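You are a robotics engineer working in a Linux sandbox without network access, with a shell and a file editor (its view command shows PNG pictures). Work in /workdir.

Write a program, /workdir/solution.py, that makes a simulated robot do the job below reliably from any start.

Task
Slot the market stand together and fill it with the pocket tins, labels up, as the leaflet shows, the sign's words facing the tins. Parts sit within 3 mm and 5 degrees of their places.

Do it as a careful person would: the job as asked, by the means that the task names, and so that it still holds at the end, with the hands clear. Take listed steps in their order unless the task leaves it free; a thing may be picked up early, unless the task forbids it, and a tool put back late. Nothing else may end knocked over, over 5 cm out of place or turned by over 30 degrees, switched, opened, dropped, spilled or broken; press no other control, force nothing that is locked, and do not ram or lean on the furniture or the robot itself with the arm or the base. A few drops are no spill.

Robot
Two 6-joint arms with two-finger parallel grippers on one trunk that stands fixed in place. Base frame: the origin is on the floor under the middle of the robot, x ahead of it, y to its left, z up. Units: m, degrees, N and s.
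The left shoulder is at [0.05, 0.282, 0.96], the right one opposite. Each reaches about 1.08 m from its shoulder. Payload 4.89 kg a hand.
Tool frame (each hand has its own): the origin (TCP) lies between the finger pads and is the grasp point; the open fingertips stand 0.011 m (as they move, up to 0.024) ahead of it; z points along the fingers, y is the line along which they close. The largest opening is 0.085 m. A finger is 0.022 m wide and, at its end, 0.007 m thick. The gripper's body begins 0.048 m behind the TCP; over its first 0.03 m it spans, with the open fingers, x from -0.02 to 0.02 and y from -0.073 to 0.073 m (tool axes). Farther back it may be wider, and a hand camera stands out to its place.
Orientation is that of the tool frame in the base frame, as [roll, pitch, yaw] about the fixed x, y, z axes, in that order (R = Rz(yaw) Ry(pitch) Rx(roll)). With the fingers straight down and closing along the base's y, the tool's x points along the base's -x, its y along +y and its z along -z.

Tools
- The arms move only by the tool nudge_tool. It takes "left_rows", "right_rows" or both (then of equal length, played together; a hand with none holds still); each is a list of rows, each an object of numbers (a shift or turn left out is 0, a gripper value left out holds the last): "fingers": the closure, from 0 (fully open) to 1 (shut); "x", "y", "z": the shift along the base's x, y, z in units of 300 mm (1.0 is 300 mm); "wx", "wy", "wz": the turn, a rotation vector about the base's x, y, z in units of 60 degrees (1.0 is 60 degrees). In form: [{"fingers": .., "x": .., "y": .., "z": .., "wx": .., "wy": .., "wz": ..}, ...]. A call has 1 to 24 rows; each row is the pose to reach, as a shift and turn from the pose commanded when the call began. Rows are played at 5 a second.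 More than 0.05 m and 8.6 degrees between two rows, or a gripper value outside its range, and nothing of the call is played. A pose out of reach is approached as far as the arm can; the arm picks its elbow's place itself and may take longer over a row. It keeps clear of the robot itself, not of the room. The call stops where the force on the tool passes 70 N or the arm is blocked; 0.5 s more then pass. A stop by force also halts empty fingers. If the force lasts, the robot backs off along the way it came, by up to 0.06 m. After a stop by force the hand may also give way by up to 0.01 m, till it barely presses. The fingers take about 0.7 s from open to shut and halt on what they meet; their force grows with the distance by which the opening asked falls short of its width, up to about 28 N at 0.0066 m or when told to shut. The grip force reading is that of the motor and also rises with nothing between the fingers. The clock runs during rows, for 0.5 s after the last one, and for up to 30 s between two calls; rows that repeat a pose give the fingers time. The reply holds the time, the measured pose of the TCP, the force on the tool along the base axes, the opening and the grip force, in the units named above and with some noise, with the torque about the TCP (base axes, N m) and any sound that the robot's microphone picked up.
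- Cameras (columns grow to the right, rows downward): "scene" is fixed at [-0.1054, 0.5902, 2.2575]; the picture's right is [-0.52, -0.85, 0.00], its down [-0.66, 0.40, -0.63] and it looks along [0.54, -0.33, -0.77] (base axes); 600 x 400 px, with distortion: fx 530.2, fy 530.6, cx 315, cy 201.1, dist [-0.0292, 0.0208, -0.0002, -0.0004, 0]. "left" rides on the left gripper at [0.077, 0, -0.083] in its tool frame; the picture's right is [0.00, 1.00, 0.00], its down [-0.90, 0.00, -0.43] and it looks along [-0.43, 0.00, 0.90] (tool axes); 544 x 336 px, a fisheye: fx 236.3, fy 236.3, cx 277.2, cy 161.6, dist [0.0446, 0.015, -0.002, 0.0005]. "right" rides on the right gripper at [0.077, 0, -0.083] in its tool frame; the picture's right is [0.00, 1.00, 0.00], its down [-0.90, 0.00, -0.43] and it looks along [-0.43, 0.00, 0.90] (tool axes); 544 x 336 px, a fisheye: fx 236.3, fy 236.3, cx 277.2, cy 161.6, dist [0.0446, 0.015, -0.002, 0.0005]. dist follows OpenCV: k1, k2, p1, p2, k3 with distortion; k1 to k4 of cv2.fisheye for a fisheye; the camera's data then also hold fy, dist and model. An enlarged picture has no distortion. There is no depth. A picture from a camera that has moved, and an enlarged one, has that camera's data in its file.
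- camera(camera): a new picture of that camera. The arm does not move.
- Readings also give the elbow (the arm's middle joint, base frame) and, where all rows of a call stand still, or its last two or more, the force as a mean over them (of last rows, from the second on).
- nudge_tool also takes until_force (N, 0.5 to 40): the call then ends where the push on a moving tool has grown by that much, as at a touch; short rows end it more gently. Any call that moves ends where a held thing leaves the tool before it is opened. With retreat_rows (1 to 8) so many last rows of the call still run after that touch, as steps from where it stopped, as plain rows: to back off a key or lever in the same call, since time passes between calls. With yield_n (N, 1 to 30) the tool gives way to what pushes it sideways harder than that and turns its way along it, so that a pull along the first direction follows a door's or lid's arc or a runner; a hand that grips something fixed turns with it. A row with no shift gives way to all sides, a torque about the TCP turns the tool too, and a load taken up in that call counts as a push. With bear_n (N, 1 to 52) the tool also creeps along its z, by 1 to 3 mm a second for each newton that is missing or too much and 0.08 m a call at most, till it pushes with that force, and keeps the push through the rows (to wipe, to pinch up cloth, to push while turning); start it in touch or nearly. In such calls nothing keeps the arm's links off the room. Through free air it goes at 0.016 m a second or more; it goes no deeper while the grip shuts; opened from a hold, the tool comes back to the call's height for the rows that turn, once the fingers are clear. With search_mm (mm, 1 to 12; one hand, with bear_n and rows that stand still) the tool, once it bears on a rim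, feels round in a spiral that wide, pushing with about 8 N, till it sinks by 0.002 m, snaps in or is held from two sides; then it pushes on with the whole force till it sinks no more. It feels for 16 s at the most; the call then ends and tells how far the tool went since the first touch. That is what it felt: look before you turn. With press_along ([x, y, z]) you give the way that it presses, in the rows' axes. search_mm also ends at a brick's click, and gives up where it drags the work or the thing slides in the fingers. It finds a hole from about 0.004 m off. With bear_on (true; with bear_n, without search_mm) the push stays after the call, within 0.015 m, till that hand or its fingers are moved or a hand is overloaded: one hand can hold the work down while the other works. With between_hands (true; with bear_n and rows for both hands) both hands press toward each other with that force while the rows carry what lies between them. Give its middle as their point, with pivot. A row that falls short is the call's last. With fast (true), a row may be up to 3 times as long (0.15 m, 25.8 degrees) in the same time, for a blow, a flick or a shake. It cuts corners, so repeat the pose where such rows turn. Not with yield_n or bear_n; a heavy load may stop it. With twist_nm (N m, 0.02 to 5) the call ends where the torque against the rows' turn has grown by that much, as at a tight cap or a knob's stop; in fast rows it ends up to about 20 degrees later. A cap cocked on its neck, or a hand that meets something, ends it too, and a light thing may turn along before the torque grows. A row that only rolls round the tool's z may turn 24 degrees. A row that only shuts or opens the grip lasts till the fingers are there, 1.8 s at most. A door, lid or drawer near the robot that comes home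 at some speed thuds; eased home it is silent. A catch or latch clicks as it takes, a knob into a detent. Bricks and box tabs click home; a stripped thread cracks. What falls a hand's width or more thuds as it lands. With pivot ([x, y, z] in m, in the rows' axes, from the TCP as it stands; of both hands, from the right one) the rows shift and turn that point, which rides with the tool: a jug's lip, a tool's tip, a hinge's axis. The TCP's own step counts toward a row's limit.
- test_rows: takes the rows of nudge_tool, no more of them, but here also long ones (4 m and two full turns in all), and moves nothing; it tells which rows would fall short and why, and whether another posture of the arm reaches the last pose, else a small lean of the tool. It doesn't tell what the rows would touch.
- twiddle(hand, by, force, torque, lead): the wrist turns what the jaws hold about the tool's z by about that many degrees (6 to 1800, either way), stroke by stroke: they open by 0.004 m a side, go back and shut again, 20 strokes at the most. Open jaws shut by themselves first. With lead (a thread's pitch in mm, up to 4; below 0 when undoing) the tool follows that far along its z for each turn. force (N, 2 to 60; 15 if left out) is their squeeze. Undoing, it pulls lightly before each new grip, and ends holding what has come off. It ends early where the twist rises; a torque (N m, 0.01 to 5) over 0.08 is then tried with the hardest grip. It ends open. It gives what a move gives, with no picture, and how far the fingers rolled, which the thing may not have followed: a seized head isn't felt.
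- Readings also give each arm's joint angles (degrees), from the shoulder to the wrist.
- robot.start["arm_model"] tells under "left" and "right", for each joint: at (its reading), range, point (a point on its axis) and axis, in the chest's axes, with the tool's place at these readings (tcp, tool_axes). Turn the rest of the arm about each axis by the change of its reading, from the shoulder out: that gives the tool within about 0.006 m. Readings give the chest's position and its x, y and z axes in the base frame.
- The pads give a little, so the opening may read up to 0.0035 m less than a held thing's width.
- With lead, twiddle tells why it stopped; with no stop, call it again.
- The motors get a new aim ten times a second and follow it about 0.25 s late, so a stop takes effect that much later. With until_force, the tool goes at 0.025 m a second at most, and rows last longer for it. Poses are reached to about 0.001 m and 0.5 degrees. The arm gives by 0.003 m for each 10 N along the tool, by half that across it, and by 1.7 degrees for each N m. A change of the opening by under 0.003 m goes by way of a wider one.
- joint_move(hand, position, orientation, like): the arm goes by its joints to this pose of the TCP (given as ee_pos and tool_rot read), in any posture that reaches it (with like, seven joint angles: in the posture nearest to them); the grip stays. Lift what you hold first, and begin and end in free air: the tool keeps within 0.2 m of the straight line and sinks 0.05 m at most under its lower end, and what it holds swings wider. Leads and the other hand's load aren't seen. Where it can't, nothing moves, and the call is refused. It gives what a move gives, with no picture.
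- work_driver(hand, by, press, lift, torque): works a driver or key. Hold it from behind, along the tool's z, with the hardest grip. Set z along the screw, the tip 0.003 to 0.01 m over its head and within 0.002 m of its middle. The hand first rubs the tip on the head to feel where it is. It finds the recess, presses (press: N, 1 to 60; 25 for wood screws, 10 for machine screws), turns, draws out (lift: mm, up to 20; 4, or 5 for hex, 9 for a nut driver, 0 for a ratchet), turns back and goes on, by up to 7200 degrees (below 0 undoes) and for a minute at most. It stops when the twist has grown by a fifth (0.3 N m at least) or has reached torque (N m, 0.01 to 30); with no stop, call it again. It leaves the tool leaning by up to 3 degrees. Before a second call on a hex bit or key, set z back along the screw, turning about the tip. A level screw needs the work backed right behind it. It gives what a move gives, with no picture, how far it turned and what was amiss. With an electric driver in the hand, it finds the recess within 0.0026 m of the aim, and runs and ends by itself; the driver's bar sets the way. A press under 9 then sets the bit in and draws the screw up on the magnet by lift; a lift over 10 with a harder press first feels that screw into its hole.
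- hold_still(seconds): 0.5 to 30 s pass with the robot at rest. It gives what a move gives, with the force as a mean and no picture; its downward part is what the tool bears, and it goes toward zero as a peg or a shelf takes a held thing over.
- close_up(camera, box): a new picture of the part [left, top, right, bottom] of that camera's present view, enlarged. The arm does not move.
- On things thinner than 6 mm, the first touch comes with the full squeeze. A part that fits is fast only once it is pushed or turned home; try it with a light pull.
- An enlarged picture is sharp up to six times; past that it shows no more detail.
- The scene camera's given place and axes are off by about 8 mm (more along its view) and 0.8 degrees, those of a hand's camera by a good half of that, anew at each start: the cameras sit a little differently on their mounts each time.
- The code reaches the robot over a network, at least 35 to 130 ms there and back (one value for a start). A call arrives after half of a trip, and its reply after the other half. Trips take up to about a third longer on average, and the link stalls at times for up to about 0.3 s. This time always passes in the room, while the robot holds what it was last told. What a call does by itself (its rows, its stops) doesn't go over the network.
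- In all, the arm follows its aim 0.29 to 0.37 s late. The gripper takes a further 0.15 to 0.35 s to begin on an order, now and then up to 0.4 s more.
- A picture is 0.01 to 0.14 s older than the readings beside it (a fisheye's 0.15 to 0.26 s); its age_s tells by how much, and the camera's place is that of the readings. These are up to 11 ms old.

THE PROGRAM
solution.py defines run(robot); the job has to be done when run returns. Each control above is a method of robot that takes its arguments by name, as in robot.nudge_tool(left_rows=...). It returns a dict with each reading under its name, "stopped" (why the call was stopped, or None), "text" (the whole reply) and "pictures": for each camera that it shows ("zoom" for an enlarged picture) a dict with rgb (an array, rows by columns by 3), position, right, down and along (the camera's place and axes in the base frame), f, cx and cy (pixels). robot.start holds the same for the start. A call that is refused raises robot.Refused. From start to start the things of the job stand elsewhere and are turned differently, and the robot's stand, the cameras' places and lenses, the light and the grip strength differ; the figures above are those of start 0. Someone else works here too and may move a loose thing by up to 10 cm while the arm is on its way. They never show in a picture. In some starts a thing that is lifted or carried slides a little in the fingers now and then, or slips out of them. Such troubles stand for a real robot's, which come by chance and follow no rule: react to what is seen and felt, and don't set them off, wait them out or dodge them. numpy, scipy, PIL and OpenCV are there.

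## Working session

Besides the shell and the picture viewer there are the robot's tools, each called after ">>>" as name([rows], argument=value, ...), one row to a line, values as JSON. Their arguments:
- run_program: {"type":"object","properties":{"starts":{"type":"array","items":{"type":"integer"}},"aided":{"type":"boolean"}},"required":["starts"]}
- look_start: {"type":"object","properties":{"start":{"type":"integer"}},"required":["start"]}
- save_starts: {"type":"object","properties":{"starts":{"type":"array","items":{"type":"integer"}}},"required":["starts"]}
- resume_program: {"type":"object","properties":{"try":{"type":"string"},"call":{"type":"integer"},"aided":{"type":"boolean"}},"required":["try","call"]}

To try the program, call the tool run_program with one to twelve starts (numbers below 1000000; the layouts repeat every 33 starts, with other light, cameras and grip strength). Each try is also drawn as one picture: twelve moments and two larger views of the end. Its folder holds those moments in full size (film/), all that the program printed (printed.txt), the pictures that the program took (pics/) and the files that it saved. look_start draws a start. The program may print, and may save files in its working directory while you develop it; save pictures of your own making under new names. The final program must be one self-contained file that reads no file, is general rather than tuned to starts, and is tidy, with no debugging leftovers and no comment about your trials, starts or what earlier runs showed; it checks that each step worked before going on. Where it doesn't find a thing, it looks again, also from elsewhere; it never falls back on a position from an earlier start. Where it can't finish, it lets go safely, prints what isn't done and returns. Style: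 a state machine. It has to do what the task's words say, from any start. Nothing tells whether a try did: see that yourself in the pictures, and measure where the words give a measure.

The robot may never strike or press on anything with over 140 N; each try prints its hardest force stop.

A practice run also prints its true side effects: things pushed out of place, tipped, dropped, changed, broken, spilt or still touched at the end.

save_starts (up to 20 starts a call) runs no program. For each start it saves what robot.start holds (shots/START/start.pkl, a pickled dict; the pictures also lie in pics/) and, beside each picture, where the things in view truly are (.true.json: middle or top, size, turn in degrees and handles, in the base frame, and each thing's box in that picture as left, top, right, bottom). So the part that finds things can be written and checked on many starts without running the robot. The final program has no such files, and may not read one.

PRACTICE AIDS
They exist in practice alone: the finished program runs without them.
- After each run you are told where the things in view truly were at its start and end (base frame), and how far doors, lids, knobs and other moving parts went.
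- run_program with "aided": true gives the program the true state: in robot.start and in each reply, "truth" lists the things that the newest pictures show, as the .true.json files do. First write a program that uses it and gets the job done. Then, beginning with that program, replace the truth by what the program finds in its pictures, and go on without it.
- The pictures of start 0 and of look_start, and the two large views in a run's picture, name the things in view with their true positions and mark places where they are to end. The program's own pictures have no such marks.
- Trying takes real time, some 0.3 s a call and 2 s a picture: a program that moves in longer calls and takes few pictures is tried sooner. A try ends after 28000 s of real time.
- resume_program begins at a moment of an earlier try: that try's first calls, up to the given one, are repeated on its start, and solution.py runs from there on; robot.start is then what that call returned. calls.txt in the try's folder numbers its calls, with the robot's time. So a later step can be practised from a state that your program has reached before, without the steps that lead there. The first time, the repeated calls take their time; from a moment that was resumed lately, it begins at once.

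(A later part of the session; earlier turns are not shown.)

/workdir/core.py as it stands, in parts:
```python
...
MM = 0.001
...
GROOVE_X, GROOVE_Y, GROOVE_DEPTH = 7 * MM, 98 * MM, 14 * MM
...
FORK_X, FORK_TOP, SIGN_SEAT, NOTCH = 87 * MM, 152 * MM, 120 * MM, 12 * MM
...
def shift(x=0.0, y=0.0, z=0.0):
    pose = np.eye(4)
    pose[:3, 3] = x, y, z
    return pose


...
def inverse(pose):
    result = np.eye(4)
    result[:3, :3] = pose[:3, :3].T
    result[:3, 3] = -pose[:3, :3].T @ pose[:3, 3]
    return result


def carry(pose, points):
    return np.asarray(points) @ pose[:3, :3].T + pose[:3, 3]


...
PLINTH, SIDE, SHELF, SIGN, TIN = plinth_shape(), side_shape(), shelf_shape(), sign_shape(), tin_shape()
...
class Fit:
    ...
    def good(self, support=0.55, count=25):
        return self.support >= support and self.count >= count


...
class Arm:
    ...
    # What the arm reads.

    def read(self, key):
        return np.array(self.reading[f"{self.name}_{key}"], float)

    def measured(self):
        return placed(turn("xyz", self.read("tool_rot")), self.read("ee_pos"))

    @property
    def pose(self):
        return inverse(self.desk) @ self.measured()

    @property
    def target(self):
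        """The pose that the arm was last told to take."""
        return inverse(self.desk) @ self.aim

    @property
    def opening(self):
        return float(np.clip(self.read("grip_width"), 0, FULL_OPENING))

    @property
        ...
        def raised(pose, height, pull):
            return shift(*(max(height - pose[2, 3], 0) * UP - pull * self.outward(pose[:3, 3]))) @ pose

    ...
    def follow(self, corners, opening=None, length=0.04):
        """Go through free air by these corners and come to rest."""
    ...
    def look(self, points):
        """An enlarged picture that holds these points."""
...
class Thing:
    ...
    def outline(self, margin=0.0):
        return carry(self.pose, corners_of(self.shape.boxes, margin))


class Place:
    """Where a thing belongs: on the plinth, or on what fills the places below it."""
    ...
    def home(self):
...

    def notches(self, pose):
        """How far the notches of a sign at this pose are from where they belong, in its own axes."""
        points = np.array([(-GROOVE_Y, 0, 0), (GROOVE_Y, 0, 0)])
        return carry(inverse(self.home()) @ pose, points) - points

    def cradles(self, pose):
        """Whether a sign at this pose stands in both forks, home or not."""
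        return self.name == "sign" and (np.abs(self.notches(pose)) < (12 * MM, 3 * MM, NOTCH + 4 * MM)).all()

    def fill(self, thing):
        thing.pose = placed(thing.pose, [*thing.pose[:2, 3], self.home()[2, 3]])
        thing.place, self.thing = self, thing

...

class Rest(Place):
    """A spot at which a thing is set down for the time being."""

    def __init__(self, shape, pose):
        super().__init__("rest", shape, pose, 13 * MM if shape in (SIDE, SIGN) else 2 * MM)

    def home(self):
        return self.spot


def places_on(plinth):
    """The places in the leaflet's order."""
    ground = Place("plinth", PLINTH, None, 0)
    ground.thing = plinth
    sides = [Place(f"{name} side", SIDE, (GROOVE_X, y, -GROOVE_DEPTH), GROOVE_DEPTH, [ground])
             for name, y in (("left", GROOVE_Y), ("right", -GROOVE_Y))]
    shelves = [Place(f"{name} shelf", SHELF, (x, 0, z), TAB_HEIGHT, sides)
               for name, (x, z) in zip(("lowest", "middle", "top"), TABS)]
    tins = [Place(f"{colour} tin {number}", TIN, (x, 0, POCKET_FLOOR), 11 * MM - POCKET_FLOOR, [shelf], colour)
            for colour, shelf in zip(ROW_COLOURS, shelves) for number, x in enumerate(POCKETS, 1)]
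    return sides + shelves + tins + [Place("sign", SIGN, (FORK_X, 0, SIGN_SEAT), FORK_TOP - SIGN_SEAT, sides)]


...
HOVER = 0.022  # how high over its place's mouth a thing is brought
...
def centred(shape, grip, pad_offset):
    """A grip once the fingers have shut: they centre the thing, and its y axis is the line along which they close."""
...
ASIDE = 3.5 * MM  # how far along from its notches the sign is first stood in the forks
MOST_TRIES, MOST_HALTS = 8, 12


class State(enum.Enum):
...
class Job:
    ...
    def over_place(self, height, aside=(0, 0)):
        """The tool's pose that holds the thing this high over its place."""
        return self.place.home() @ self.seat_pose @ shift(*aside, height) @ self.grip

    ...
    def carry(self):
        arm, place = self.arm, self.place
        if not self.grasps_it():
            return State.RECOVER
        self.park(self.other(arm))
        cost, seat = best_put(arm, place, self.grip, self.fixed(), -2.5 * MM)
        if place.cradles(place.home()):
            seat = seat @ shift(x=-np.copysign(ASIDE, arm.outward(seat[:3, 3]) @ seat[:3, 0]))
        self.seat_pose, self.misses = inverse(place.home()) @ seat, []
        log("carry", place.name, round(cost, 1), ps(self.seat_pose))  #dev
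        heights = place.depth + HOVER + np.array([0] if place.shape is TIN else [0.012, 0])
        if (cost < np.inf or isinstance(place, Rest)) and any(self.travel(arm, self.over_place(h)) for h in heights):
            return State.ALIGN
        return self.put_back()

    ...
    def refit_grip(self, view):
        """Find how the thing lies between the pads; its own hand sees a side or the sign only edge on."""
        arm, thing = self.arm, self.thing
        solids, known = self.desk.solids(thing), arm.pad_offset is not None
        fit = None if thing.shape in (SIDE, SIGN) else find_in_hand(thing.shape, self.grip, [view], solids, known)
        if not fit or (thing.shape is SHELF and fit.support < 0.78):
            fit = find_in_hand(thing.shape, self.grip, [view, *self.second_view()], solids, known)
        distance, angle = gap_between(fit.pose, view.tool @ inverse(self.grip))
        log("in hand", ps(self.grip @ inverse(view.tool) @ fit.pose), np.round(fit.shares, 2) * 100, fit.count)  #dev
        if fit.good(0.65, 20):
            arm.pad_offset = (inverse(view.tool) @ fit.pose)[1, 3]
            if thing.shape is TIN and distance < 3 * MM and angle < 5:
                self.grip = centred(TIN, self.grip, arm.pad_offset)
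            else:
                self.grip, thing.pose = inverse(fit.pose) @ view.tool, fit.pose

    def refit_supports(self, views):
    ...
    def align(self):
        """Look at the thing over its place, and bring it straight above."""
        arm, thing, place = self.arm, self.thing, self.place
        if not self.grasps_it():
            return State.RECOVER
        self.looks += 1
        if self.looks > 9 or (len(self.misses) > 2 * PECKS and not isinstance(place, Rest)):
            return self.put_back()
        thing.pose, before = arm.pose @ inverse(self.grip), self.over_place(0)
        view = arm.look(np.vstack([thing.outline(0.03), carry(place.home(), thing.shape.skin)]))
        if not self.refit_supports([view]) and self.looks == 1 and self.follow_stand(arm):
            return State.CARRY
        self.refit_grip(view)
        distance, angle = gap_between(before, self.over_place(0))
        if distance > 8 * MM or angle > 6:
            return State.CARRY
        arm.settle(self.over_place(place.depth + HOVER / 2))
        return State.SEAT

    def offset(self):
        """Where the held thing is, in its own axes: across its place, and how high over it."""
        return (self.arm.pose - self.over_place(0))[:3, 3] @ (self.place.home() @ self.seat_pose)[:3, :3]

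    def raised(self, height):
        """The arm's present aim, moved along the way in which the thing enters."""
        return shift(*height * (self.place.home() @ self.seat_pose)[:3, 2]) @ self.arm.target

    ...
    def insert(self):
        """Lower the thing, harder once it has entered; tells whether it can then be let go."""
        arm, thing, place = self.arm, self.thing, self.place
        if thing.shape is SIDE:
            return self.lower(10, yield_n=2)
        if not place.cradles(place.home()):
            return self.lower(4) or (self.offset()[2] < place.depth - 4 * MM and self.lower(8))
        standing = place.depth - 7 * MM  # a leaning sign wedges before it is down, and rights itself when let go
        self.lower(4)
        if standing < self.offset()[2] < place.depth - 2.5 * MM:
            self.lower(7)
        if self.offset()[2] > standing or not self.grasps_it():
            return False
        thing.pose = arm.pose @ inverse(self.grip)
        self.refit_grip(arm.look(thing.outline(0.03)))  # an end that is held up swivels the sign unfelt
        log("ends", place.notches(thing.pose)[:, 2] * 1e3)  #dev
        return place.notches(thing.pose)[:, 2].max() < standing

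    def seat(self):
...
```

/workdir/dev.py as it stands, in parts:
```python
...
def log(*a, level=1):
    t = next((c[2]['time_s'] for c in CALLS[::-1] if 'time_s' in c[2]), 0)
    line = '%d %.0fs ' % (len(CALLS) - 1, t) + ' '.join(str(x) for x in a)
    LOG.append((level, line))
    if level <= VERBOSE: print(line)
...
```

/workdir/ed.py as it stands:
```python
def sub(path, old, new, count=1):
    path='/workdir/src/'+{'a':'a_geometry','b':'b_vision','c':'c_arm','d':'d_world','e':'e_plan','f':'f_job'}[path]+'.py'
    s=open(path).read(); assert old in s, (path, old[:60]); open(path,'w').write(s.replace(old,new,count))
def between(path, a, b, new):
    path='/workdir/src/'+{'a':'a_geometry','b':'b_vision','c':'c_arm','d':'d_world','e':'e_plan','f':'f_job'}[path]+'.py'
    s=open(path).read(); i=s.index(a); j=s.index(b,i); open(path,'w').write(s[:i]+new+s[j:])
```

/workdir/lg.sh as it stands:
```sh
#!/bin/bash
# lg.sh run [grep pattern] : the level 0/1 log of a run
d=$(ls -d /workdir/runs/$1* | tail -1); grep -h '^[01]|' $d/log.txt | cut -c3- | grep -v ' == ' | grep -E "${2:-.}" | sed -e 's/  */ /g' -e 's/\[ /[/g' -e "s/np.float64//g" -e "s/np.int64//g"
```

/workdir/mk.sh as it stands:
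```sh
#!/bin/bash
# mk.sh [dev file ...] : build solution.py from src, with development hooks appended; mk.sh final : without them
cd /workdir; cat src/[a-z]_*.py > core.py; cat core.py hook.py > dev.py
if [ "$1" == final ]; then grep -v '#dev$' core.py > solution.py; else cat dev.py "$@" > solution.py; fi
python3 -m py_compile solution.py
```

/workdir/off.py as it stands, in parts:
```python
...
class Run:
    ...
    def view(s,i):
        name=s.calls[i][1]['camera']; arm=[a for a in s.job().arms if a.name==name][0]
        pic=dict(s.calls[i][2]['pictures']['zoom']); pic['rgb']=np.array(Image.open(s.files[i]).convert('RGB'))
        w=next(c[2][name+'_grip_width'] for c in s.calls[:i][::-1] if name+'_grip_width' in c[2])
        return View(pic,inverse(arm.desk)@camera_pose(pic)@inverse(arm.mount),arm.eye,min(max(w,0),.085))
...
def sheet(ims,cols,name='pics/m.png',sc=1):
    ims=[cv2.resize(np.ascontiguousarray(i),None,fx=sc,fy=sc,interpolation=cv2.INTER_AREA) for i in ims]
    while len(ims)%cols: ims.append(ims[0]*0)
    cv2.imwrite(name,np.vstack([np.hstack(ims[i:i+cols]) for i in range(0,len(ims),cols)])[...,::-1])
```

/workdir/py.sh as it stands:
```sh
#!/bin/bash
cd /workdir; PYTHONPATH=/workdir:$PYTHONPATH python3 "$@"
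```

```bash
cd /workdir && cat > sl.sh <<'EOF'
#!/bin/bash
# sl.sh RUNPREFIX : log from the sign on
for d in /workdir/runs/$1*; do echo "## $(basename $d)"; ./lg.sh $(basename $d) | sed -n '/sign cost/,$p' | grep -E "${2:-carry|peck|ends|slide|pushed|verify|HALT|cost}" | cut -c1-170 | head -${3:-40}; done
EOF
chmod +x sl.sh; ./sl.sh 024
```

```text
## 024_start132
130 264s sign cost 14.8 ('left', '[-17.7 161.7 -11.6] [-0.1 0. -2.4]', '[-20. 0. 52.] [-180. 50. -180.]')
139 291s carry sign 4.6 [-3.5 0. 0. ] [0. 0. 0.]
148 313s peck [-0.6 -0.4 12.7] [-0.4 0.1 -0. ] [0.3 0.2 0.6]
152 320s ends [12.2 13.5]
157 331s verify [-1.9 -0.3 12.5] [0.3 -6.8 -0.2] [86. 40.] 184
159 334s verify [-1.4 0.2 11.8] [1.7 -6.8 -1.1] [41. 40.] 197
161 338s verify [-0.2 -0.8 14.3] [0. -7.7 -0.5] [48. 81.] 336
187 401s sign cost inf False
207 452s sign cost inf False
227 499s sign cost inf False
247 548s sign cost inf False
267 599s sign cost inf False
287 646s sign cost inf False
307 696s sign cost inf False
## 024_start140
155 332s sign cost 42.2 ('left', '[-29.7 183.3 -13.4] [-0.2 0. -4.3]', '[-100. 0. 58.] [-180. 55. -180.]')
167 367s carry sign 24.5 [-3.5 4.7 0.4] [10. 0.1 0. ]
175 390s peck [1.2 0.7 29. ] [-0.5 -0.2 -0.2] [-0.6 -0.4 1. ]
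176 392s peck [0.1 0.1 22.2] [0.2 -0. 0.3] [-1.8 -0.7 0. ]
180 399s ends [22.9 24.2]
185 408s verify [-3.1 1.2 10.9] [0.5 0.3 0.5] [74. 89.] 296
185 408s slide left -0.4 [-3.1 0.2 11.4 -3.1 2.1 10.4] [-132.5 -9.3 58.1] [148.4 17.2 169.7]
190 422s pushed None [-124.1 -10.5 50.6] [0.1 -0.1 0.8]
194 429s verify [1.5 0.5 -0.3] [-0.1 0.6 0.2] [74. 92.] 275
## 024_start142
138 294s sign cost 45.3 ('left', '[-7.1 172. -13. ] [-0.1 0.1 4.2]', '[-80. -0. 58.] [180. 55. 180.]')
148 324s carry sign 28.5 [-3.6 5.6 0.6] [12. 0.1 0. ]
156 344s peck [0.7 -0.3 25.2] [-0.7 -0. -0.3] [-1. 0.4 0.6]
157 346s peck [-0. -0.3 24.5] [-0.2 -0.2 -0. ] [-0.8 0.5 1.5]
161 353s ends [23.1 30.3]
170 373s peck [-0.5 -0.3 24.2] [-0.2 -0. 0.1] [-0.4 0.1 0.4]
174 380s ends [23.9 23.5]
179 389s verify [-1. 1.4 9.4] [-0. 0.9 0.8] [71. 67.] 258
179 389s slide left -0.4 [-1. 0.1 11. -1. 2.8 7.8] [-132.5 -9.3 58.1] [148.4 17.2 169.7]
183 401s pushed None [-125.7 -9.6 50. ] [0.1 0.7 -0.2]
187 408s verify [0.3 -0.8 0.7] [0.1 0.5 -0.1] [81. 91.] 273
## 024_start146
127 268s sign cost 2.5 ('right', '[44.7 -385.4 -13.1] [-0.2 -0. -0.2]', '[-20. 0. 30.] [-180. 0. -180.]')
149 321s sign cost 4.8 ('right', '[-8.7 162.4 -12.7] [-0.3 -0.1 1.2]', '[-40. 0. 30.] [-180. 5. -180.]')
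157 340s carry sign 1.2 [3.5 0. 0. ] [0. 0. 0.]
165 367s peck [-1.3 -0.5 31.2] [-0.2 0.1 -0.1] [-1. 0.3 -1.1]
168 371s peck [-0.8 0.1 31. ] [-0.2 0.2 -0.2] [-0.2 -0.2 -0.5]
171 375s peck [1.1 1.5 32. ] [-0.5 0.1 -0.1] [0.1 0.3 1.5]
181 395s peck [-0.2 0.2 31.5] [0.4 0. -0.2] [-0.4 -0.5 0.1]
184 402s peck [-0.3 -1.4 12.6] [-0.2 0. 0.3] [-0.1 0.2 -0.4]
188 412s ends [12.3 11.9]
193 421s verify [5.7 0.2 11.9] [0.1 -0.1 0.1] [94. 91.] 294
193 421s slide right -1.3 [5.7 0.1 11.8 5.7 0.3 12. ] [132.5 -0. 60.6] [180. 20. -0.]
197 434s pushed None [121.6 0.1 52.3] [0.6 0.1 0.3]
201 441s verify [-1. -0.3 -0.6] [-0. -0.2 -0.1] [100. 93.] 277
```

```bash
cd /workdir && ./lg.sh 024_start132 | sed -n '/sign cost/,$p' | head -40 | cut -c1-170; cat > _v.py <<'EOF'
from off import *
r=Run('024_start132')
ks=[k for k in r.files if 139<=k<=161]; print(ks)
ims=[r.view(k).rgb[::-1,::-1] for k in ks]
print(ims[0].shape)
sheet(ims,4,sc=0.55)
for i in range(146,156):
    c=r.calls[i]; print(i,c[0],c[2].get('left_grip_width'),c[2].get('left_force'),c[2].get('stopped'))
EOF
./py.sh _v.py
```

```text
130 264s sign cost 14.8 ('left', '[-17.7 161.7 -11.6] [-0.1 0. -2.4]', '[-20. 0. 52.] [-180. 50. -180.]')
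132 273s inspect ('[-18.8 163.7 -12.3] [-0. 0.3 -2.5]', (0.9), (176))
132 273s sign face 1.0 0.00 2553
134 280s approach [-18.8 163.9 -12.6] [0.3 0.2 -2.5] [89. 87.] 257 [-20. 0. 52.] [180. 50. 180.]
137 287s grasp None [0.2 0.3 -0.3] [-0.2 0.1 -0.1] [0.4 -0.5 -0.1]
138 288s closed 5.8 25.2 [1.1 0. -0.5]
139 291s lifted 5.8 [-0.9 -0.3 -1. ]
139 291s carry sign 4.6 [-3.5 0. 0. ] [0. 0. 0.]
142 298s support [0. 0. 0.] [0. 0. 0.] [] 0
142 298s support [0.3 0.5 -0. ] [-0.1 -0. -0. ] [39.] 16
145 304s register [-0.1 0.2 -0.4] [-0. 0.1 0.1] 0.82 636
145 304s register [1. 0.1 -0.8] [-0. 0. 0.1] 0.66 209
145 304s in hand [0.9 0.1 -2.1] [-0. 0.4 -0.3] [97. 82.] 198
148 313s peck [-0.6 -0.4 12.7] [-0.4 0.1 -0. ] [0.3 0.2 0.6]
152 320s register [-0.6 -2.4 0.1] [-0.1 0.2 -0. ] 0.73 608
152 320s register [1.4 -0.4 -0.4] [0. 0. -0.] 0.56 155
152 320s in hand [2.1 -0.4 0.5] [-0.1 -8.2 -0. ] [62. 81.] 181
152 320s ends [12.2 13.5]
157 331s support [0. 0.7 -0. ] [-0.1 -0. -0. ] [82. 62.] 166
157 331s support [0.9 1.5 -0. ] [-0.2 -0. -0.1] [31. 79.] 177
157 331s sign face -1.0 0.31 2524
157 331s verify [-1.9 -0.3 12.5] [0.3 -6.8 -0.2] [86. 40.] 184
159 334s support [-1. 0.2 0. ] [0.1 0. -0.1] [74. 70.] 179
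159 334s support [0.7 1.5 -0. ] [-0.2 -0. -0.2] [79. 86.] 226
159 334s sign face -1.0 0.27 2504
159 334s verify [-1.4 0.2 11.8] [1.7 -6.8 -1.1] [41. 40.] 197
161 338s support [0.1 0.1 0. ] [0. 0. -0.1] [70. 81.] 189
161 338s support [0.2 -0. -0. ] [-0. -0. -0.] [84. 68.] 197
161 338s sign face -1.0 0.25 2520
161 338s verify [-0.2 -0.8 14.3] [0. -7.7 -0.5] [48. 81.] 336
187 401s sign cost inf False
207 452s sign cost inf False
227 499s sign cost inf False
247 548s sign cost inf False
267 599s sign cost inf False
287 646s sign cost inf False
307 696s sign cost inf False
328 752s cpu 214 s
[142, 144, 149, 151, 155, 157, 159, 161]
(544, 544, 3)
146 nudge_tool 0.0058 [0.4, -0.6, -0.7] None
147 nudge_tool 0.0058 [-2.1, -0.5, 2.8] None
148 nudge_tool 0.0058 [0.3, 0.2, 0.6] stopped in row 4 (left hand): the force on the tool changed by as much as was asked; the commanded pose now lies on the row's line, as far along as the tool got
149 close_up None None None
150 nudge_tool 0.0058 [-0.9, -0.3, 2.7] None
151 close_up None None None
152 nudge_tool 0.0058 [-0.7, -0.3, 2.0] None
153 nudge_tool 0.0129 [0.7, -0.3, 0.4] None
154 nudge_tool 0.0129 [-0.7, -0.1, -0.3] None
155 close_up None None None
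```

View /workdir/pics/m.png

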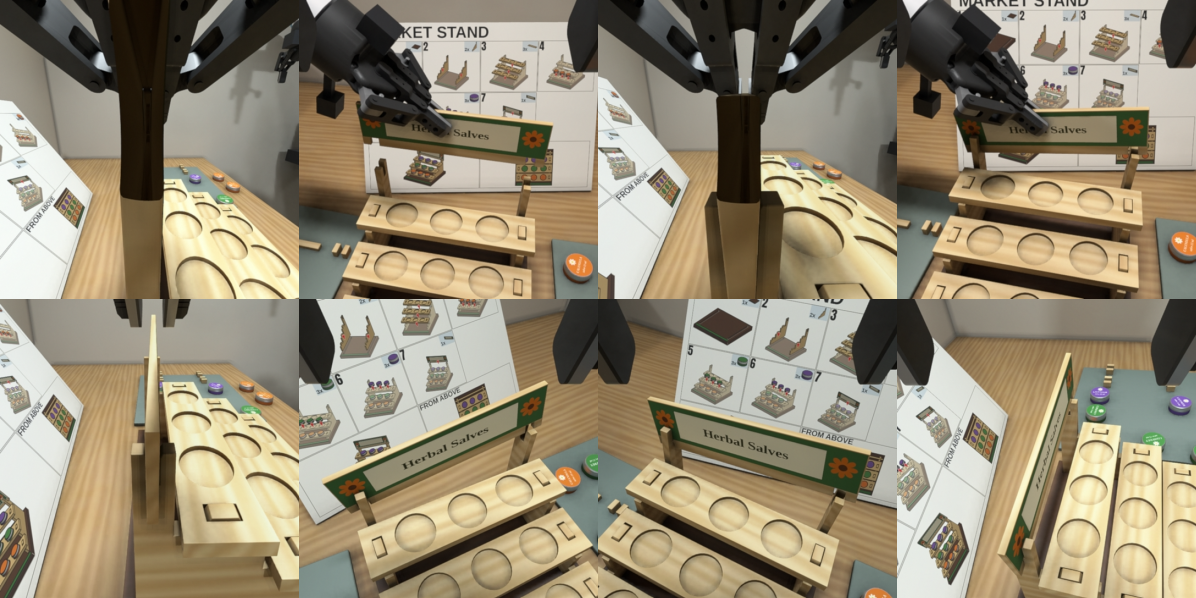

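```bash
cd /workdir && ./lg.sh 024_start146 | cut -c1-150 | grep -E "support|verify|in hand|carry|peck|register|HALT|cost" | head -90
```

```text
19 46s left side cost 6.2 ('right', '[2. -377.8 -12.8] [-0.2 -0. -0.1]', '[25. 0. 58.] [-180. 15. -180.]')
27 64s carry left side 0.4 [0. 0. 0.] [0. 0. 0.]
29 68s support [0.4 -0.1 0. ] [-0. -0. -0.2] [94.] 67
32 77s register [-9.4 2.8 6.6] [-0. -0.2 0.1] 0.96 238
32 77s register [-0. 0. 0.] [-0. -0. -0.] 0.96 245
32 77s in hand [-0.5 -1.7 -0.5] [-0.2 -0.3 -0.2] [85. 78.] 270
34 84s peck [-0.9 0.2 -0.4] [-0.3 -0.2 -0.3] [0.2 0.1 4.1]
39 92s verify [0.4 0.3 -0.1] [0.1 -0.2 0. ] [88. 79.] 493
39 92s right side cost 0.5 ('right', '[2. -429.7 -12.9] [-0.1 -0. -0.1]', '[25. -0. 58.] [180. 15. 180.]')
48 110s carry right side 0.2 [0. 0. 0.] [0. 0. 0.]
50 115s support [-1. -0.2 -0. ] [-0. 0. 0.1] [95.] 53
53 125s register [-8.4 4.7 5.2] [-0.1 -0.3 0.1] 0.95 224
53 125s register [-0. 0. 0.1] [0. 0. -0.] 0.97 163
53 125s in hand [-1.8 0.4 0.1] [0. -0.1 -0.2] [93. 75.] 291
55 135s peck [-0.7 0.3 -0.5] [0.2 0.3 0.2] [-2.3 0.4 4.6]
60 142s verify [0.6 0.1 1. ] [0.1 0.1 0.3] [83. 81.] 485
60 142s lowest shelf cost 8.1 ('right', '[-13.4 388.6 -4.9] [-0. -0. 1.3]', '[0. 0. 16.5] [180. 0. 180.]')
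69 159s carry lowest shelf 0.5 [0. 0. 0.] [0. 0. 180.]
72 165s support [-0.4 -0.1 -0. ] [0. -0. 0.] [94.] 17
72 165s support [-0. -0.1 -0. ] [0. 0. -0.1] [88.] 53
72 165s in hand [-1.7 0. -0.2] [-0. -0. 0.1] [97.] 138
75 173s peck [0.4 0.6 0.2] [0.1 -0.2 0.1] [-0.2 0.1 1.3]
80 179s verify [-0.1 -1.5 0.1] [-0.1 -0.1 -179.8] [96. 95.] 442
80 179s middle shelf cost 9.3 ('right', '[-11.7 310.7 -5. ] [0. -0.1 1.3]', '[0. 0. 16.5] [-180. 0. -180.]')
88 195s carry middle shelf 0.6 [0. 0. 0.] [0. 0. 180.]
91 201s support [0. -0.2 -0. ] [0.1 0. -0. ] [] 5
91 201s support [-1. 0. -0.] [-0.1 -0. -0.1] [93.] 81
91 201s in hand [-1.6 0. -0.1] [0. -0.1 0.1] [93.] 131
94 209s peck [-0.6 -0.1 0.2] [-0. -0.1 0.1] [-0.1 0.2 1.2]
99 216s verify [0.6 -0.7 0.5] [-0. 0. -179.9] [95. 95.] 431
99 216s top shelf cost 10.6 ('right', '[-9.9 232.7 -5.2] [0.1 -0.1 1.3]', '[0. 0. 16.5] [180. 0. 180.]')
107 230s HALTED stopped in row 7 (right hand): the held thing left the tool; the commanded pose is now the measured one
110 234s top shelf cost 10.6 ('right', '[-10.8 232.1 -5. ] [0. 0.1 -178.6]', '[0. 0. 16.5] [180. 0. -0.]')
118 250s carry top shelf 0.6 [0. 0. 0.] [0. 0. 0.]
120 256s support [-0.2 -0.2 -0. ] [0.1 0. -0. ] [50.] 6
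120 256s support [-0.2 -0. -0. ] [-0. -0. -0.1] [84.] 86
120 256s in hand [1.7 -0. 0.4] [-0. -0.1 -0. ] [93.] 133
122 262s peck [-0.3 0.1 -0.2] [0.1 -0.1 0.1] [-1.3 -0.8 -0.5]
127 268s verify [0.4 -0.9 0.1] [-0. 0.1 0.2] [95. 95.] 430
127 268s sign cost 2.5 ('right', '[44.7 -385.4 -13.1] [-0.2 -0. -0.2]', '[-20. 0. 30.] [-180. 0. -180.]')
149 321s sign cost 4.8 ('right', '[-8.7 162.4 -12.7] [-0.3 -0.1 1.2]', '[-40. 0. 30.] [-180. 5. -180.]')
157 340s carry sign 1.2 [3.5 0. 0. ] [0. 0. 0.]
160 349s support [-0.6 -0.2 0. ] [-0.2 0. 0.1] [78.] 57
160 349s support [0.4 0.2 -0. ] [-0. -0. -0.] [30.] 16
163 359s register [-8.1 0.3 5.4] [-0. -0.3 -0.1] 0.85 618
163 359s register [0.4 -0.4 -0.6] [-0. -0. 0.] 0.76 224
163 359s in hand [-1.4 -0.2 0.4] [-0.1 0. -0. ] [72. 86.] 238
165 367s peck [-1.3 -0.5 31.2] [-0.2 0.1 -0.1] [-1. 0.3 -1.1]
168 371s peck [-0.8 0.1 31. ] [-0.2 0.2 -0.2] [-0.2 -0.2 -0.5]
171 375s peck [1.1 1.5 32. ] [-0.5 0.1 -0.1] [0.1 0.3 1.5]
174 378s support [-0.4 -0.2 0. ] [-0. 0. 0.] [77.] 56
174 378s support [0.4 0. -0. ] [0. 0. -0.] [35.] 18
177 388s register [-7.9 0.5 5.3] [-0. -0.3 -0.1] 0.86 680
177 388s register [0.3 -0.3 -0.5] [-0. -0. 0.] 0.77 237
177 388s in hand [-0.1 -0.1 -0.3] [-0.1 0.5 0. ] [84. 86.] 242
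181 395s peck [-0.2 0.2 31.5] [0.4 0. -0.2] [-0.4 -0.5 0.1]
184 402s peck [-0.3 -1.4 12.6] [-0.2 0. 0.3] [-0.1 0.2 -0.4]
188 412s register [-8.4 0.6 5.6] [0. -0.3 -0. ] 0.88 743
188 412s register [0.5 -0.3 -0.6] [-0. -0. 0.] 0.75 188
188 412s in hand [-0.1 0.1 -0.1] [-0.1 0.3 -0. ] [79. 88.] 226
193 421s support [0.3 0.1 -0. ] [0. 0. -0.] [91. 73.] 187
193 421s support [0.9 0.2 -0. ] [-0. -0. -0.] [77. 89.] 168
193 421s verify [5.7 0.2 11.9] [0.1 -0.1 0.1] [94. 91.] 294
201 441s support [-0.2 -0.3 0. ] [0.1 -0. 0. ] [50. 67.] 117
201 441s support [-0.2 -0.1 0. ] [-0. 0. 0.1] [83. 85.] 212
201 441s verify [-1. -0.3 -0.6] [-0. -0.2 -0.1] [100. 93.] 277
205 446s register [0.7 0.2 -0.2] [0.1 0. 0.1] 0.87 1219
205 446s register [1.1 0.1 -0.5] [0.1 -0.1 0.1] 0.85 1202
```

```bash
cd /workdir && cat > _e.py <<'EOF'
from ed import *
sub('d','''    @property
    def rise(self):
        """How much too high a thing lies that has not gone in."""
        return NOTCH if self.shape is SIGN else self.depth

''','''    @property
    def rise(self):
        """How much too high a thing lies that has not gone in."""
        return self.depth

''')
between('d','    def notches(self, pose):','    def fill(self, thing):','')
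sub('d','''class Rest(Place):''','''class Forks(Place):
    """The sign's place: the slots in the sides' posts. Its own notches then drop over the slots' floors."""

    rise = NOTCH

    def __init__(self, sides):
        super().__init__("sign", SIGN, (FORK_X, 0, SIGN_SEAT), FORK_TOP - SIGN_SEAT, sides)

    def notches(self, pose):
        """How far the notches of a sign at this pose are from where they belong: along it, across it and up."""
        points = np.array([(-GROOVE_Y, 0, 0), (GROOVE_Y, 0, 0)])
        return carry(inverse(self.home()) @ pose, points) - points

    def cradles(self, pose):
        return (np.abs(self.notches(pose)) < (12 * MM, 4 * MM, NOTCH + 4 * MM)).all()


class Rest(Place):''')
sub('d','''    def fill(self, thing):
''','''    def cradles(self, pose):
        """Whether a thing at this pose has only to be slid home."""
        return False

    def fill(self, thing):
''')
sub('d','''[Place("sign", SIGN, (FORK_X, 0, SIGN_SEAT), FORK_TOP - SIGN_SEAT, sides)]''','[Forks(sides)]')
sub('f','        if place.cradles(place.home()):\n','        if isinstance(place, Forks):\n')
sub('f','        if not place.cradles(place.home()):\n','        if not isinstance(place, Forks):\n')
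sub('f','''        self.refit_grip(arm.look(thing.outline(0.03)))  # an end that is held up swivels the sign unfelt
        log("ends", place.notches(thing.pose)[:, 2] * 1e3)  #dev
        return place.notches(thing.pose)[:, 2].max() < standing
''','''        seen = self.refit_grip(arm.look(thing.outline(0.03)))  # an end that is held up swivels the sign unfelt
        log("ends", place.notches(thing.pose)[:, 2] * 1e3, seen)  #dev
        return seen and place.notches(thing.pose)[:, 2].max() < standing
''')
sub('f','''        if fit.good(0.65, 20):
            arm.pad_offset = (inverse(view.tool) @ fit.pose)[1, 3]
            if thing.shape is TIN and distance < 3 * MM and angle < 5:
                self.grip = centred(TIN, self.grip, arm.pad_offset)
            else:
                self.grip, thing.pose = inverse(fit.pose) @ view.tool, fit.pose
''','''        if not fit.good(0.5, 20) or max(fit.shares) < 0.65:
            return False
        arm.pad_offset = (inverse(view.tool) @ fit.pose)[1, 3]
        if thing.shape is TIN and distance < 3 * MM and angle < 5:
            self.grip = centred(TIN, self.grip, arm.pad_offset)
        else:
            self.grip, thing.pose = inverse(fit.pose) @ view.tool, fit.pose
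        return True
''')
sub('f','''"""Find how the thing lies between the pads; its own hand sees a side or the sign only edge on."""''','''"""Find how the thing lies between the pads, if it shows; its own hand sees a side or the sign only edge on."""''')
sub('f','''        thing.pose, before = arm.pose @ inverse(self.grip), self.over_place(0)
''','''        if isinstance(place, Forks) and OFFSET_LOOK:  # to look past the sign at the slots
            arm.follow([shift(x=-0.035) @ self.over_place(place.depth + HOVER)], length=0.012)
        thing.pose, before = arm.pose @ inverse(self.grip), self.over_place(0)
''')
sub('f','MOST_TRIES, MOST_HALTS = 8, 12\n','MOST_TRIES, MOST_HALTS = 8, 12\nOFFSET_LOOK = True\n')
EOF
python3 _e.py; cat > exp6.py <<'EOF'

_init = Job.__init__
def _new(self, robot):
    _init(self, robot); self.desk.places = [p for p in self.desk.places if p.shape is not TIN]
Job.__init__ = _new
_release = Job.release
def _again(job):
    global OFFSET_LOOK
    if isinstance(job.place, Forks) and getattr(job, 'again', 0) < 3:
        job.again = getattr(job, 'again', 0) + 1; OFFSET_LOOK = job.again % 2 == 0
        log('carry sign again', OFFSET_LOOK); job.misses, job.looks = [], 1
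        job.arm.follow([job.raised(job.place.depth + HOVER - job.offset()[2])], length=0.006)
        job.arm.follow([job.over_place(job.place.depth + HOVER)], length=0.006)
        return State.ALIGN
    return _release(job)
Job.release = _again
EOF
./mk.sh exp6.py
```

```text
(no output)
```

>>> run_program(starts=[132,146,137,144,149,133])

```text
start 132: the program ran to its end; ended at 463 s after 216 calls; force stops 0; side effects: none; picture: runs/025_start132/film.png
truly, at the start (base frame, m): stand plinth middle [0.838, 0.002, 0.751], turned -90.0 degrees; stepped side middle [0.837, -0.368, 0.825], turned -90.0 degrees; stepped side middle [0.837, -0.42, 0.825], turned -90.0 degrees; tin shelf middle [0.831, 0.391, 0.762], turned -2.0 degrees; calendula pocket tin middle [0.659, -0.327, 0.749], turned 8.0 degrees; calendula pocket tin middle [0.65, -0.254, 0.749], turned -79.0 degrees; calendula pocket tin middle [0.913, -0.19, 0.758], turned -16.0 degrees; tin shelf middle [0.827, 0.313, 0.762], turned -2.0 degrees; comfrey pocket tin middle [0.729, -0.168, 0.758], turned 1.0 degrees; comfrey pocket tin middle [0.808, -0.184, 0.758], turned 25.0 degrees; comfrey pocket tin middle [0.913, -0.25, 0.758], turned 84.0 degrees; tin shelf middle [0.824, 0.235, 0.762], turned -2.0 degrees; lavender pocket tin middle [0.661, 0.027, 0.749], turned -20.0 degrees; lavender pocket tin middle [0.759, -0.297, 0.758], turned 113.0 degrees; lavender pocket tin middle [0.913, -0.31, 0.758], turned -176.0 degrees; green sign middle [0.821, 0.165, 0.78], turned -2.0 degrees
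truly, at the end (base frame, m): stand plinth middle [0.838, 0.002, 0.751], turned -90.0 degrees; stepped side middle [0.846, 0.1, 0.824], turned -90.0 degrees; stepped side middle [0.844, -0.096, 0.824], turned -90.0 degrees; tin shelf middle [0.774, 0.002, 0.787], turned -91.0 degrees; calendula pocket tin middle [0.659, -0.327, 0.749], turned 8.0 degrees; calendula pocket tin middle [0.65, -0.254, 0.749], turned -79.0 degrees; calendula pocket tin middle [0.913, -0.189, 0.758], turned -16.0 degrees; tin shelf middle [0.832, 0.002, 0.817], turned -91.0 degrees; comfrey pocket tin middle [0.728, -0.167, 0.758], turned 1.0 degrees; comfrey pocket tin middle [0.808, -0.183, 0.758], turned 25.0 degrees; comfrey pocket tin middle [0.913, -0.249, 0.758], turned 84.0 degrees; tin shelf middle [0.89, 0.002, 0.847], turned -91.0 degrees; lavender pocket tin middle [0.661, 0.027, 0.749], turned -20.0 degrees; lavender pocket tin middle [0.759, -0.296, 0.758], turned 113.0 degrees; lavender pocket tin middle [0.913, -0.309, 0.758], turned -176.0 degrees; green sign middle [0.932, 0.001, 0.899], turned -90.0 degrees
The stand is assembled and filled.
216 463s cpu 65 s

start 146: the program ran to its end; ended at 821 s after 369 calls; force stops 0; side effects: none; picture: runs/025_start146/film.png
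truly, at the start (base frame, m): stand plinth middle [0.629, -0.556, 0.751], turned -135.0 degrees; stepped side middle [0.364, -0.824, 0.825], turned -135.0 degrees; stepped side middle [0.327, -0.861, 0.825], turned -135.0 degrees; tin shelf middle [0.894, -0.271, 0.762], turned -44.0 degrees; calendula pocket tin middle [0.445, -0.738, 0.758], turned -135.0 degrees; calendula pocket tin middle [0.279, -0.691, 0.754], turned 10.0 degrees; calendula pocket tin middle [0.474, -0.688, 0.758], turned -55.0 degrees; tin shelf middle [0.841, -0.328, 0.762], turned -44.0 degrees; comfrey pocket tin middle [0.31, -0.61, 0.749], turned -151.0 degrees; comfrey pocket tin middle [0.384, -0.538, 0.749], turned 170.0 degrees; comfrey pocket tin middle [0.501, -0.794, 0.758], turned 39.0 degrees; tin shelf middle [0.787, -0.384, 0.762], turned -44.0 degrees; lavender pocket tin middle [0.445, -0.613, 0.758], turned 177.0 degrees; lavender pocket tin middle [0.379, -0.649, 0.758], turned 131.0 degrees; lavender pocket tin middle [0.459, -0.837, 0.758], turned 139.0 degrees; green sign middle [0.738, -0.435, 0.78], turned -44.0 degrees
truly, at the end (base frame, m): stand plinth middle [0.629, -0.556, 0.751], turned -135.0 degrees; stepped side middle [0.565, -0.631, 0.824], turned -135.0 degrees; stepped side middle [0.704, -0.492, 0.824], turned -135.0 degrees; tin shelf middle [0.585, -0.511, 0.787], turned 45.0 degrees; calendula pocket tin middle [0.444, -0.738, 0.758], turned -135.0 degrees; calendula pocket tin middle [0.279, -0.691, 0.754], turned 9.0 degrees; calendula pocket tin middle [0.474, -0.689, 0.758], turned -55.0 degrees; tin shelf middle [0.626, -0.553, 0.817], turned 45.0 degrees; comfrey pocket tin middle [0.31, -0.61, 0.749], turned -151.0 degrees; comfrey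 pocket tin middle [0.384, -0.538, 0.749], turned 170.0 degrees; comfrey pocket tin middle [0.501, -0.795, 0.758], turned 39.0 degrees; tin shelf middle [0.666, -0.594, 0.847], turned 45.0 degrees; lavender pocket tin middle [0.445, -0.613, 0.758], turned 177.0 degrees; lavender pocket tin middle [0.379, -0.65, 0.758], turned 131.0 degrees; lavender pocket tin middle [0.458, -0.837, 0.758], turned 139.0 degrees; green sign middle [0.697, -0.623, 0.899], turned -135.0 degrees
The stand is assembled and filled.
369 821s cpu 98 s

start 137: the program ran to its end; ended at 453 s after 198 calls; force stops 0; side effects: none; picture: runs/025_start137/film.png
truly, at the start (base frame, m): stand plinth middle [0.662, 0.523, 0.751], turned -45.0 degrees; stepped side middle [0.923, 0.261, 0.825], turned -45.0 degrees; stepped side middle [0.96, 0.224, 0.825], turned -45.0 degrees; tin shelf middle [0.369, 0.785, 0.762], turned 44.0 degrees; calendula pocket tin middle [0.836, 0.342, 0.758], turned -45.0 degrees; calendula pocket tin middle [0.822, 0.243, 0.758], turned -8.0 degrees; calendula pocket tin middle [0.601, 0.336, 0.749], turned 86.0 degrees; tin shelf middle [0.423, 0.729, 0.762], turned 44.0 degrees; comfrey pocket tin middle [0.704, 0.217, 0.749], turned 100.0 degrees; comfrey pocket tin middle [0.795, 0.167, 0.754], turned 131.0 degrees; comfrey pocket tin middle [0.682, 0.294, 0.756], turned 161.0 degrees; tin shelf middle [0.478, 0.673, 0.762], turned 44.0 degrees; lavender pocket tin middle [0.794, 0.384, 0.758], turned 155.0 degrees; lavender pocket tin middle [0.78, 0.285, 0.758], turned -168.0 degrees; lavender pocket tin middle [0.935, 0.356, 0.758], turned -131.0 degrees; green sign middle [0.527, 0.623, 0.78], turned 44.0 degrees
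truly, at the end (base frame, m): stand plinth middle [0.662, 0.523, 0.751], turned -45.0 degrees; stepped side middle [0.597, 0.597, 0.824], turned -45.0 degrees; stepped side middle [0.735, 0.459, 0.824], turned -45.0 degrees; tin shelf middle [0.616, 0.478, 0.787], turned -45.0 degrees; calendula pocket tin middle [0.836, 0.342, 0.758], turned -45.0 degrees; calendula pocket tin middle [0.822, 0.243, 0.758], turned -8.0 degrees; calendula pocket tin middle [0.601, 0.336, 0.749], turned 86.0 degrees; tin shelf middle [0.657, 0.519, 0.817], turned -45.0 degrees; comfrey pocket tin middle [0.704, 0.217, 0.749], turned 100.0 degrees; comfrey pocket tin middle [0.795, 0.167, 0.754], turned 131.0 degrees; comfrey pocket tin middle [0.682, 0.294, 0.756], turned 161.0 degrees; tin shelf middle [0.698, 0.56, 0.847], turned -45.0 degrees; lavender pocket tin middle [0.794, 0.384, 0.758], turned 155.0 degrees; lavender pocket tin middle [0.78, 0.285, 0.758], turned -168.0 degrees; lavender pocket tin middle [0.935, 0.356, 0.758], turned -131.0 degrees; green sign middle [0.728, 0.589, 0.899], turned -45.0 degrees
The stand is assembled and filled.
198 453s cpu 52 s

start 144: the program ran to its end; ended at 461 s after 209 calls; force stops 0; side effects: none; picture: runs/025_start144/film.png
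truly, at the start (base frame, m): stand plinth middle [0.888, -0.048, 0.751], turned -90.0 degrees; stepped side middle [0.893, -0.41, 0.825], turned -93.0 degrees; stepped side middle [0.89, -0.462, 0.825], turned -93.0 degrees; tin shelf middle [0.869, 0.355, 0.762], turned -2.0 degrees; calendula pocket tin middle [0.894, -0.292, 0.758], turned -93.0 degrees; calendula pocket tin middle [0.798, -0.298, 0.758], turned -64.0 degrees; calendula pocket tin middle [0.977, -0.236, 0.758], turned -19.0 degrees; tin shelf middle [0.866, 0.277, 0.762], turned -2.0 degrees; comfrey pocket tin middle [0.718, 0.04, 0.749], turned 154.0 degrees; comfrey pocket tin middle [0.891, -0.352, 0.758], turned 44.0 degrees; comfrey pocket tin middle [0.974, -0.296, 0.758], turned 81.0 degrees; tin shelf middle [0.863, 0.199, 0.762], turned -2.0 degrees; lavender pocket tin middle [0.857, -0.216, 0.758], turned -158.0 degrees; lavender pocket tin middle [0.717, -0.152, 0.749], turned 125.0 degrees; lavender pocket tin middle [0.971, -0.356, 0.758], turned -179.0 degrees; green sign middle [0.86, 0.129, 0.78], turned -2.0 degrees
truly, at the end (base frame, m): stand plinth middle [0.888, -0.048, 0.751], turned -90.0 degrees; stepped side middle [0.896, -0.146, 0.824], turned -90.0 degrees; stepped side middle [0.895, 0.05, 0.824], turned -90.0 degrees; tin shelf middle [0.825, -0.048, 0.787], turned -90.0 degrees; calendula pocket tin middle [0.894, -0.292, 0.758], turned -93.0 degrees; calendula pocket tin middle [0.798, -0.298, 0.758], turned -64.0 degrees; calendula pocket tin middle [0.977, -0.236, 0.758], turned -19.0 degrees; tin shelf middle [0.882, -0.048, 0.817], turned -90.0 degrees; comfrey pocket tin middle [0.718, 0.04, 0.749], turned 154.0 degrees; comfrey pocket tin middle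 [0.891, -0.352, 0.758], turned 44.0 degrees; comfrey pocket tin middle [0.974, -0.296, 0.758], turned 81.0 degrees; tin shelf middle [0.941, -0.047, 0.847], turned 90.0 degrees; lavender pocket tin middle [0.857, -0.216, 0.758], turned -158.0 degrees; lavender pocket tin middle [0.717, -0.152, 0.749], turned 125.0 degrees; lavender pocket tin middle [0.971, -0.355, 0.758], turned -179.0 degrees; green sign middle [0.983, -0.049, 0.899], turned -90.0 degrees
The stand is assembled and filled.
209 461s cpu 64 s

start 149: the program ran to its end; ended at 569 s after 252 calls; force stops 0; side effects: none; picture: runs/025_start149/film.png
truly, at the start (base frame, m): stand plinth middle [0.665, -0.52, 0.751], turned -135.0 degrees; stepped side middle [0.402, -0.781, 0.825], turned -135.0 degrees; stepped side middle [0.366, -0.818, 0.825], turned -135.0 degrees; tin shelf middle [0.928, -0.21, 0.762], turned -42.0 degrees; calendula pocket tin middle [0.483, -0.695, 0.758], turned -135.0 degrees; calendula pocket tin middle [0.293, -0.625, 0.749], turned 165.0 degrees; calendula pocket tin middle [0.465, -0.576, 0.758], turned 30.0 degrees; tin shelf middle [0.876, -0.268, 0.762], turned -42.0 degrees; comfrey pocket tin middle [0.487, -0.441, 0.749], turned -72.0 degrees; comfrey pocket tin middle [0.356, -0.564, 0.749], turned 101.0 degrees; comfrey pocket tin middle [0.383, -0.686, 0.758], turned -61.0 degrees; tin shelf middle [0.824, -0.326, 0.762], turned -42.0 degrees; lavender pocket tin middle [0.525, -0.653, 0.758], turned 65.0 degrees; lavender pocket tin middle [0.594, -0.363, 0.749], turned -122.0 degrees; lavender pocket tin middle [0.497, -0.794, 0.758], turned 139.0 degrees; green sign middle [0.778, -0.379, 0.78], turned -42.0 degrees
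truly, at the end (base frame, m): stand plinth middle [0.665, -0.52, 0.751], turned -135.0 degrees; stepped side middle [0.738, -0.456, 0.824], turned -135.0 degrees; stepped side middle [0.6, -0.594, 0.824], turned -135.0 degrees; tin shelf middle [0.62, -0.475, 0.787], turned 45.0 degrees; calendula pocket tin middle [0.483, -0.695, 0.758], turned -135.0 degrees; calendula pocket tin middle [0.293, -0.625, 0.749], turned 165.0 degrees; calendula pocket tin middle [0.465, -0.576, 0.758], turned 30.0 degrees; tin shelf middle [0.661, -0.516, 0.817], turned 45.0 degrees; comfrey pocket tin middle [0.487, -0.441, 0.749], turned -72.0 degrees; comfrey pocket tin middle [0.356, -0.564, 0.749], turned 101.0 degrees; comfrey pocket tin middle [0.383, -0.686, 0.758], turned -61.0 degrees; tin shelf middle [0.701, -0.557, 0.847], turned 45.0 degrees; lavender pocket tin middle [0.525, -0.653, 0.758], turned 65.0 degrees; lavender pocket tin middle [0.594, -0.363, 0.749], turned -122.0 degrees; lavender pocket tin middle [0.497, -0.794, 0.758], turned 139.0 degrees; green sign middle [0.731, -0.586, 0.899], turned -135.0 degrees
The stand is assembled and filled.
252 569s cpu 57 s

start 133: the program ran to its end; ended at 442 s after 208 calls; force stops 0; side effects: none; picture: runs/025_start133/film.png
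truly, at the start (base frame, m): stand plinth middle [0.838, 0.002, 0.751], turned -90.0 degrees; stepped side middle [0.837, -0.368, 0.825], turned -90.0 degrees; stepped side middle [0.837, -0.42, 0.825], turned -90.0 degrees; tin shelf middle [0.815, 0.404, 0.762], turned 5.0 degrees; calendula pocket tin middle [1.01, -0.338, 0.749], turned 90.0 degrees; calendula pocket tin middle [0.753, -0.31, 0.758], turned -53.0 degrees; calendula pocket tin middle [0.913, -0.19, 0.758], turned -16.0 degrees; tin shelf middle [0.822, 0.327, 0.762], turned 5.0 degrees; comfrey pocket tin middle [0.683, -0.383, 0.754], turned 65.0 degrees; comfrey pocket tin middle [0.665, -0.313, 0.749], turned 136.0 degrees; comfrey pocket tin middle [0.685, -0.195, 0.755], turned 91.0 degrees; tin shelf middle [0.829, 0.249, 0.762], turned 5.0 degrees; lavender pocket tin middle [0.833, -0.19, 0.758], turned 110.0 degrees; lavender pocket tin middle [0.753, -0.25, 0.758], turned 147.0 degrees; lavender pocket tin middle [0.913, -0.31, 0.758], turned -176.0 degrees; green sign middle [0.835, 0.179, 0.78], turned 5.0 degrees
truly, at the end (base frame, m): stand plinth middle [0.838, 0.002, 0.751], turned -90.0 degrees; stepped side middle [0.844, 0.1, 0.824], turned -90.0 degrees; stepped side middle [0.844, -0.096, 0.824], turned -90.0 degrees; tin shelf middle [0.773, 0.002, 0.787], turned -90.0 degrees; calendula pocket tin middle [1.01, -0.338, 0.749], turned 90.0 degrees; calendula pocket tin middle [0.753, -0.311, 0.758], turned -53.0 degrees; calendula pocket tin middle [0.913, -0.191, 0.758], turned -16.0 degrees; tin shelf middle [0.831, 0.002, 0.817], turned -90.0 degrees; comfrey pocket tin middle [0.683, -0.384, 0.754], turned 65.0 degrees; comfrey pocket tin middle [0.665, -0.313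, 0.749], turned 136.0 degrees; comfrey pocket tin middle [0.685, -0.196, 0.755], turned 91.0 degrees; tin shelf middle [0.889, 0.002, 0.847], turned -90.0 degrees; lavender pocket tin middle [0.833, -0.191, 0.758], turned 110.0 degrees; lavender pocket tin middle [0.753, -0.251, 0.758], turned 147.0 degrees; lavender pocket tin middle [0.913, -0.311, 0.758], turned -176.0 degrees; green sign middle [0.931, 0.001, 0.899], turned -90.0 degrees
The stand is assembled and filled.
208 442s cpu 55 s
```

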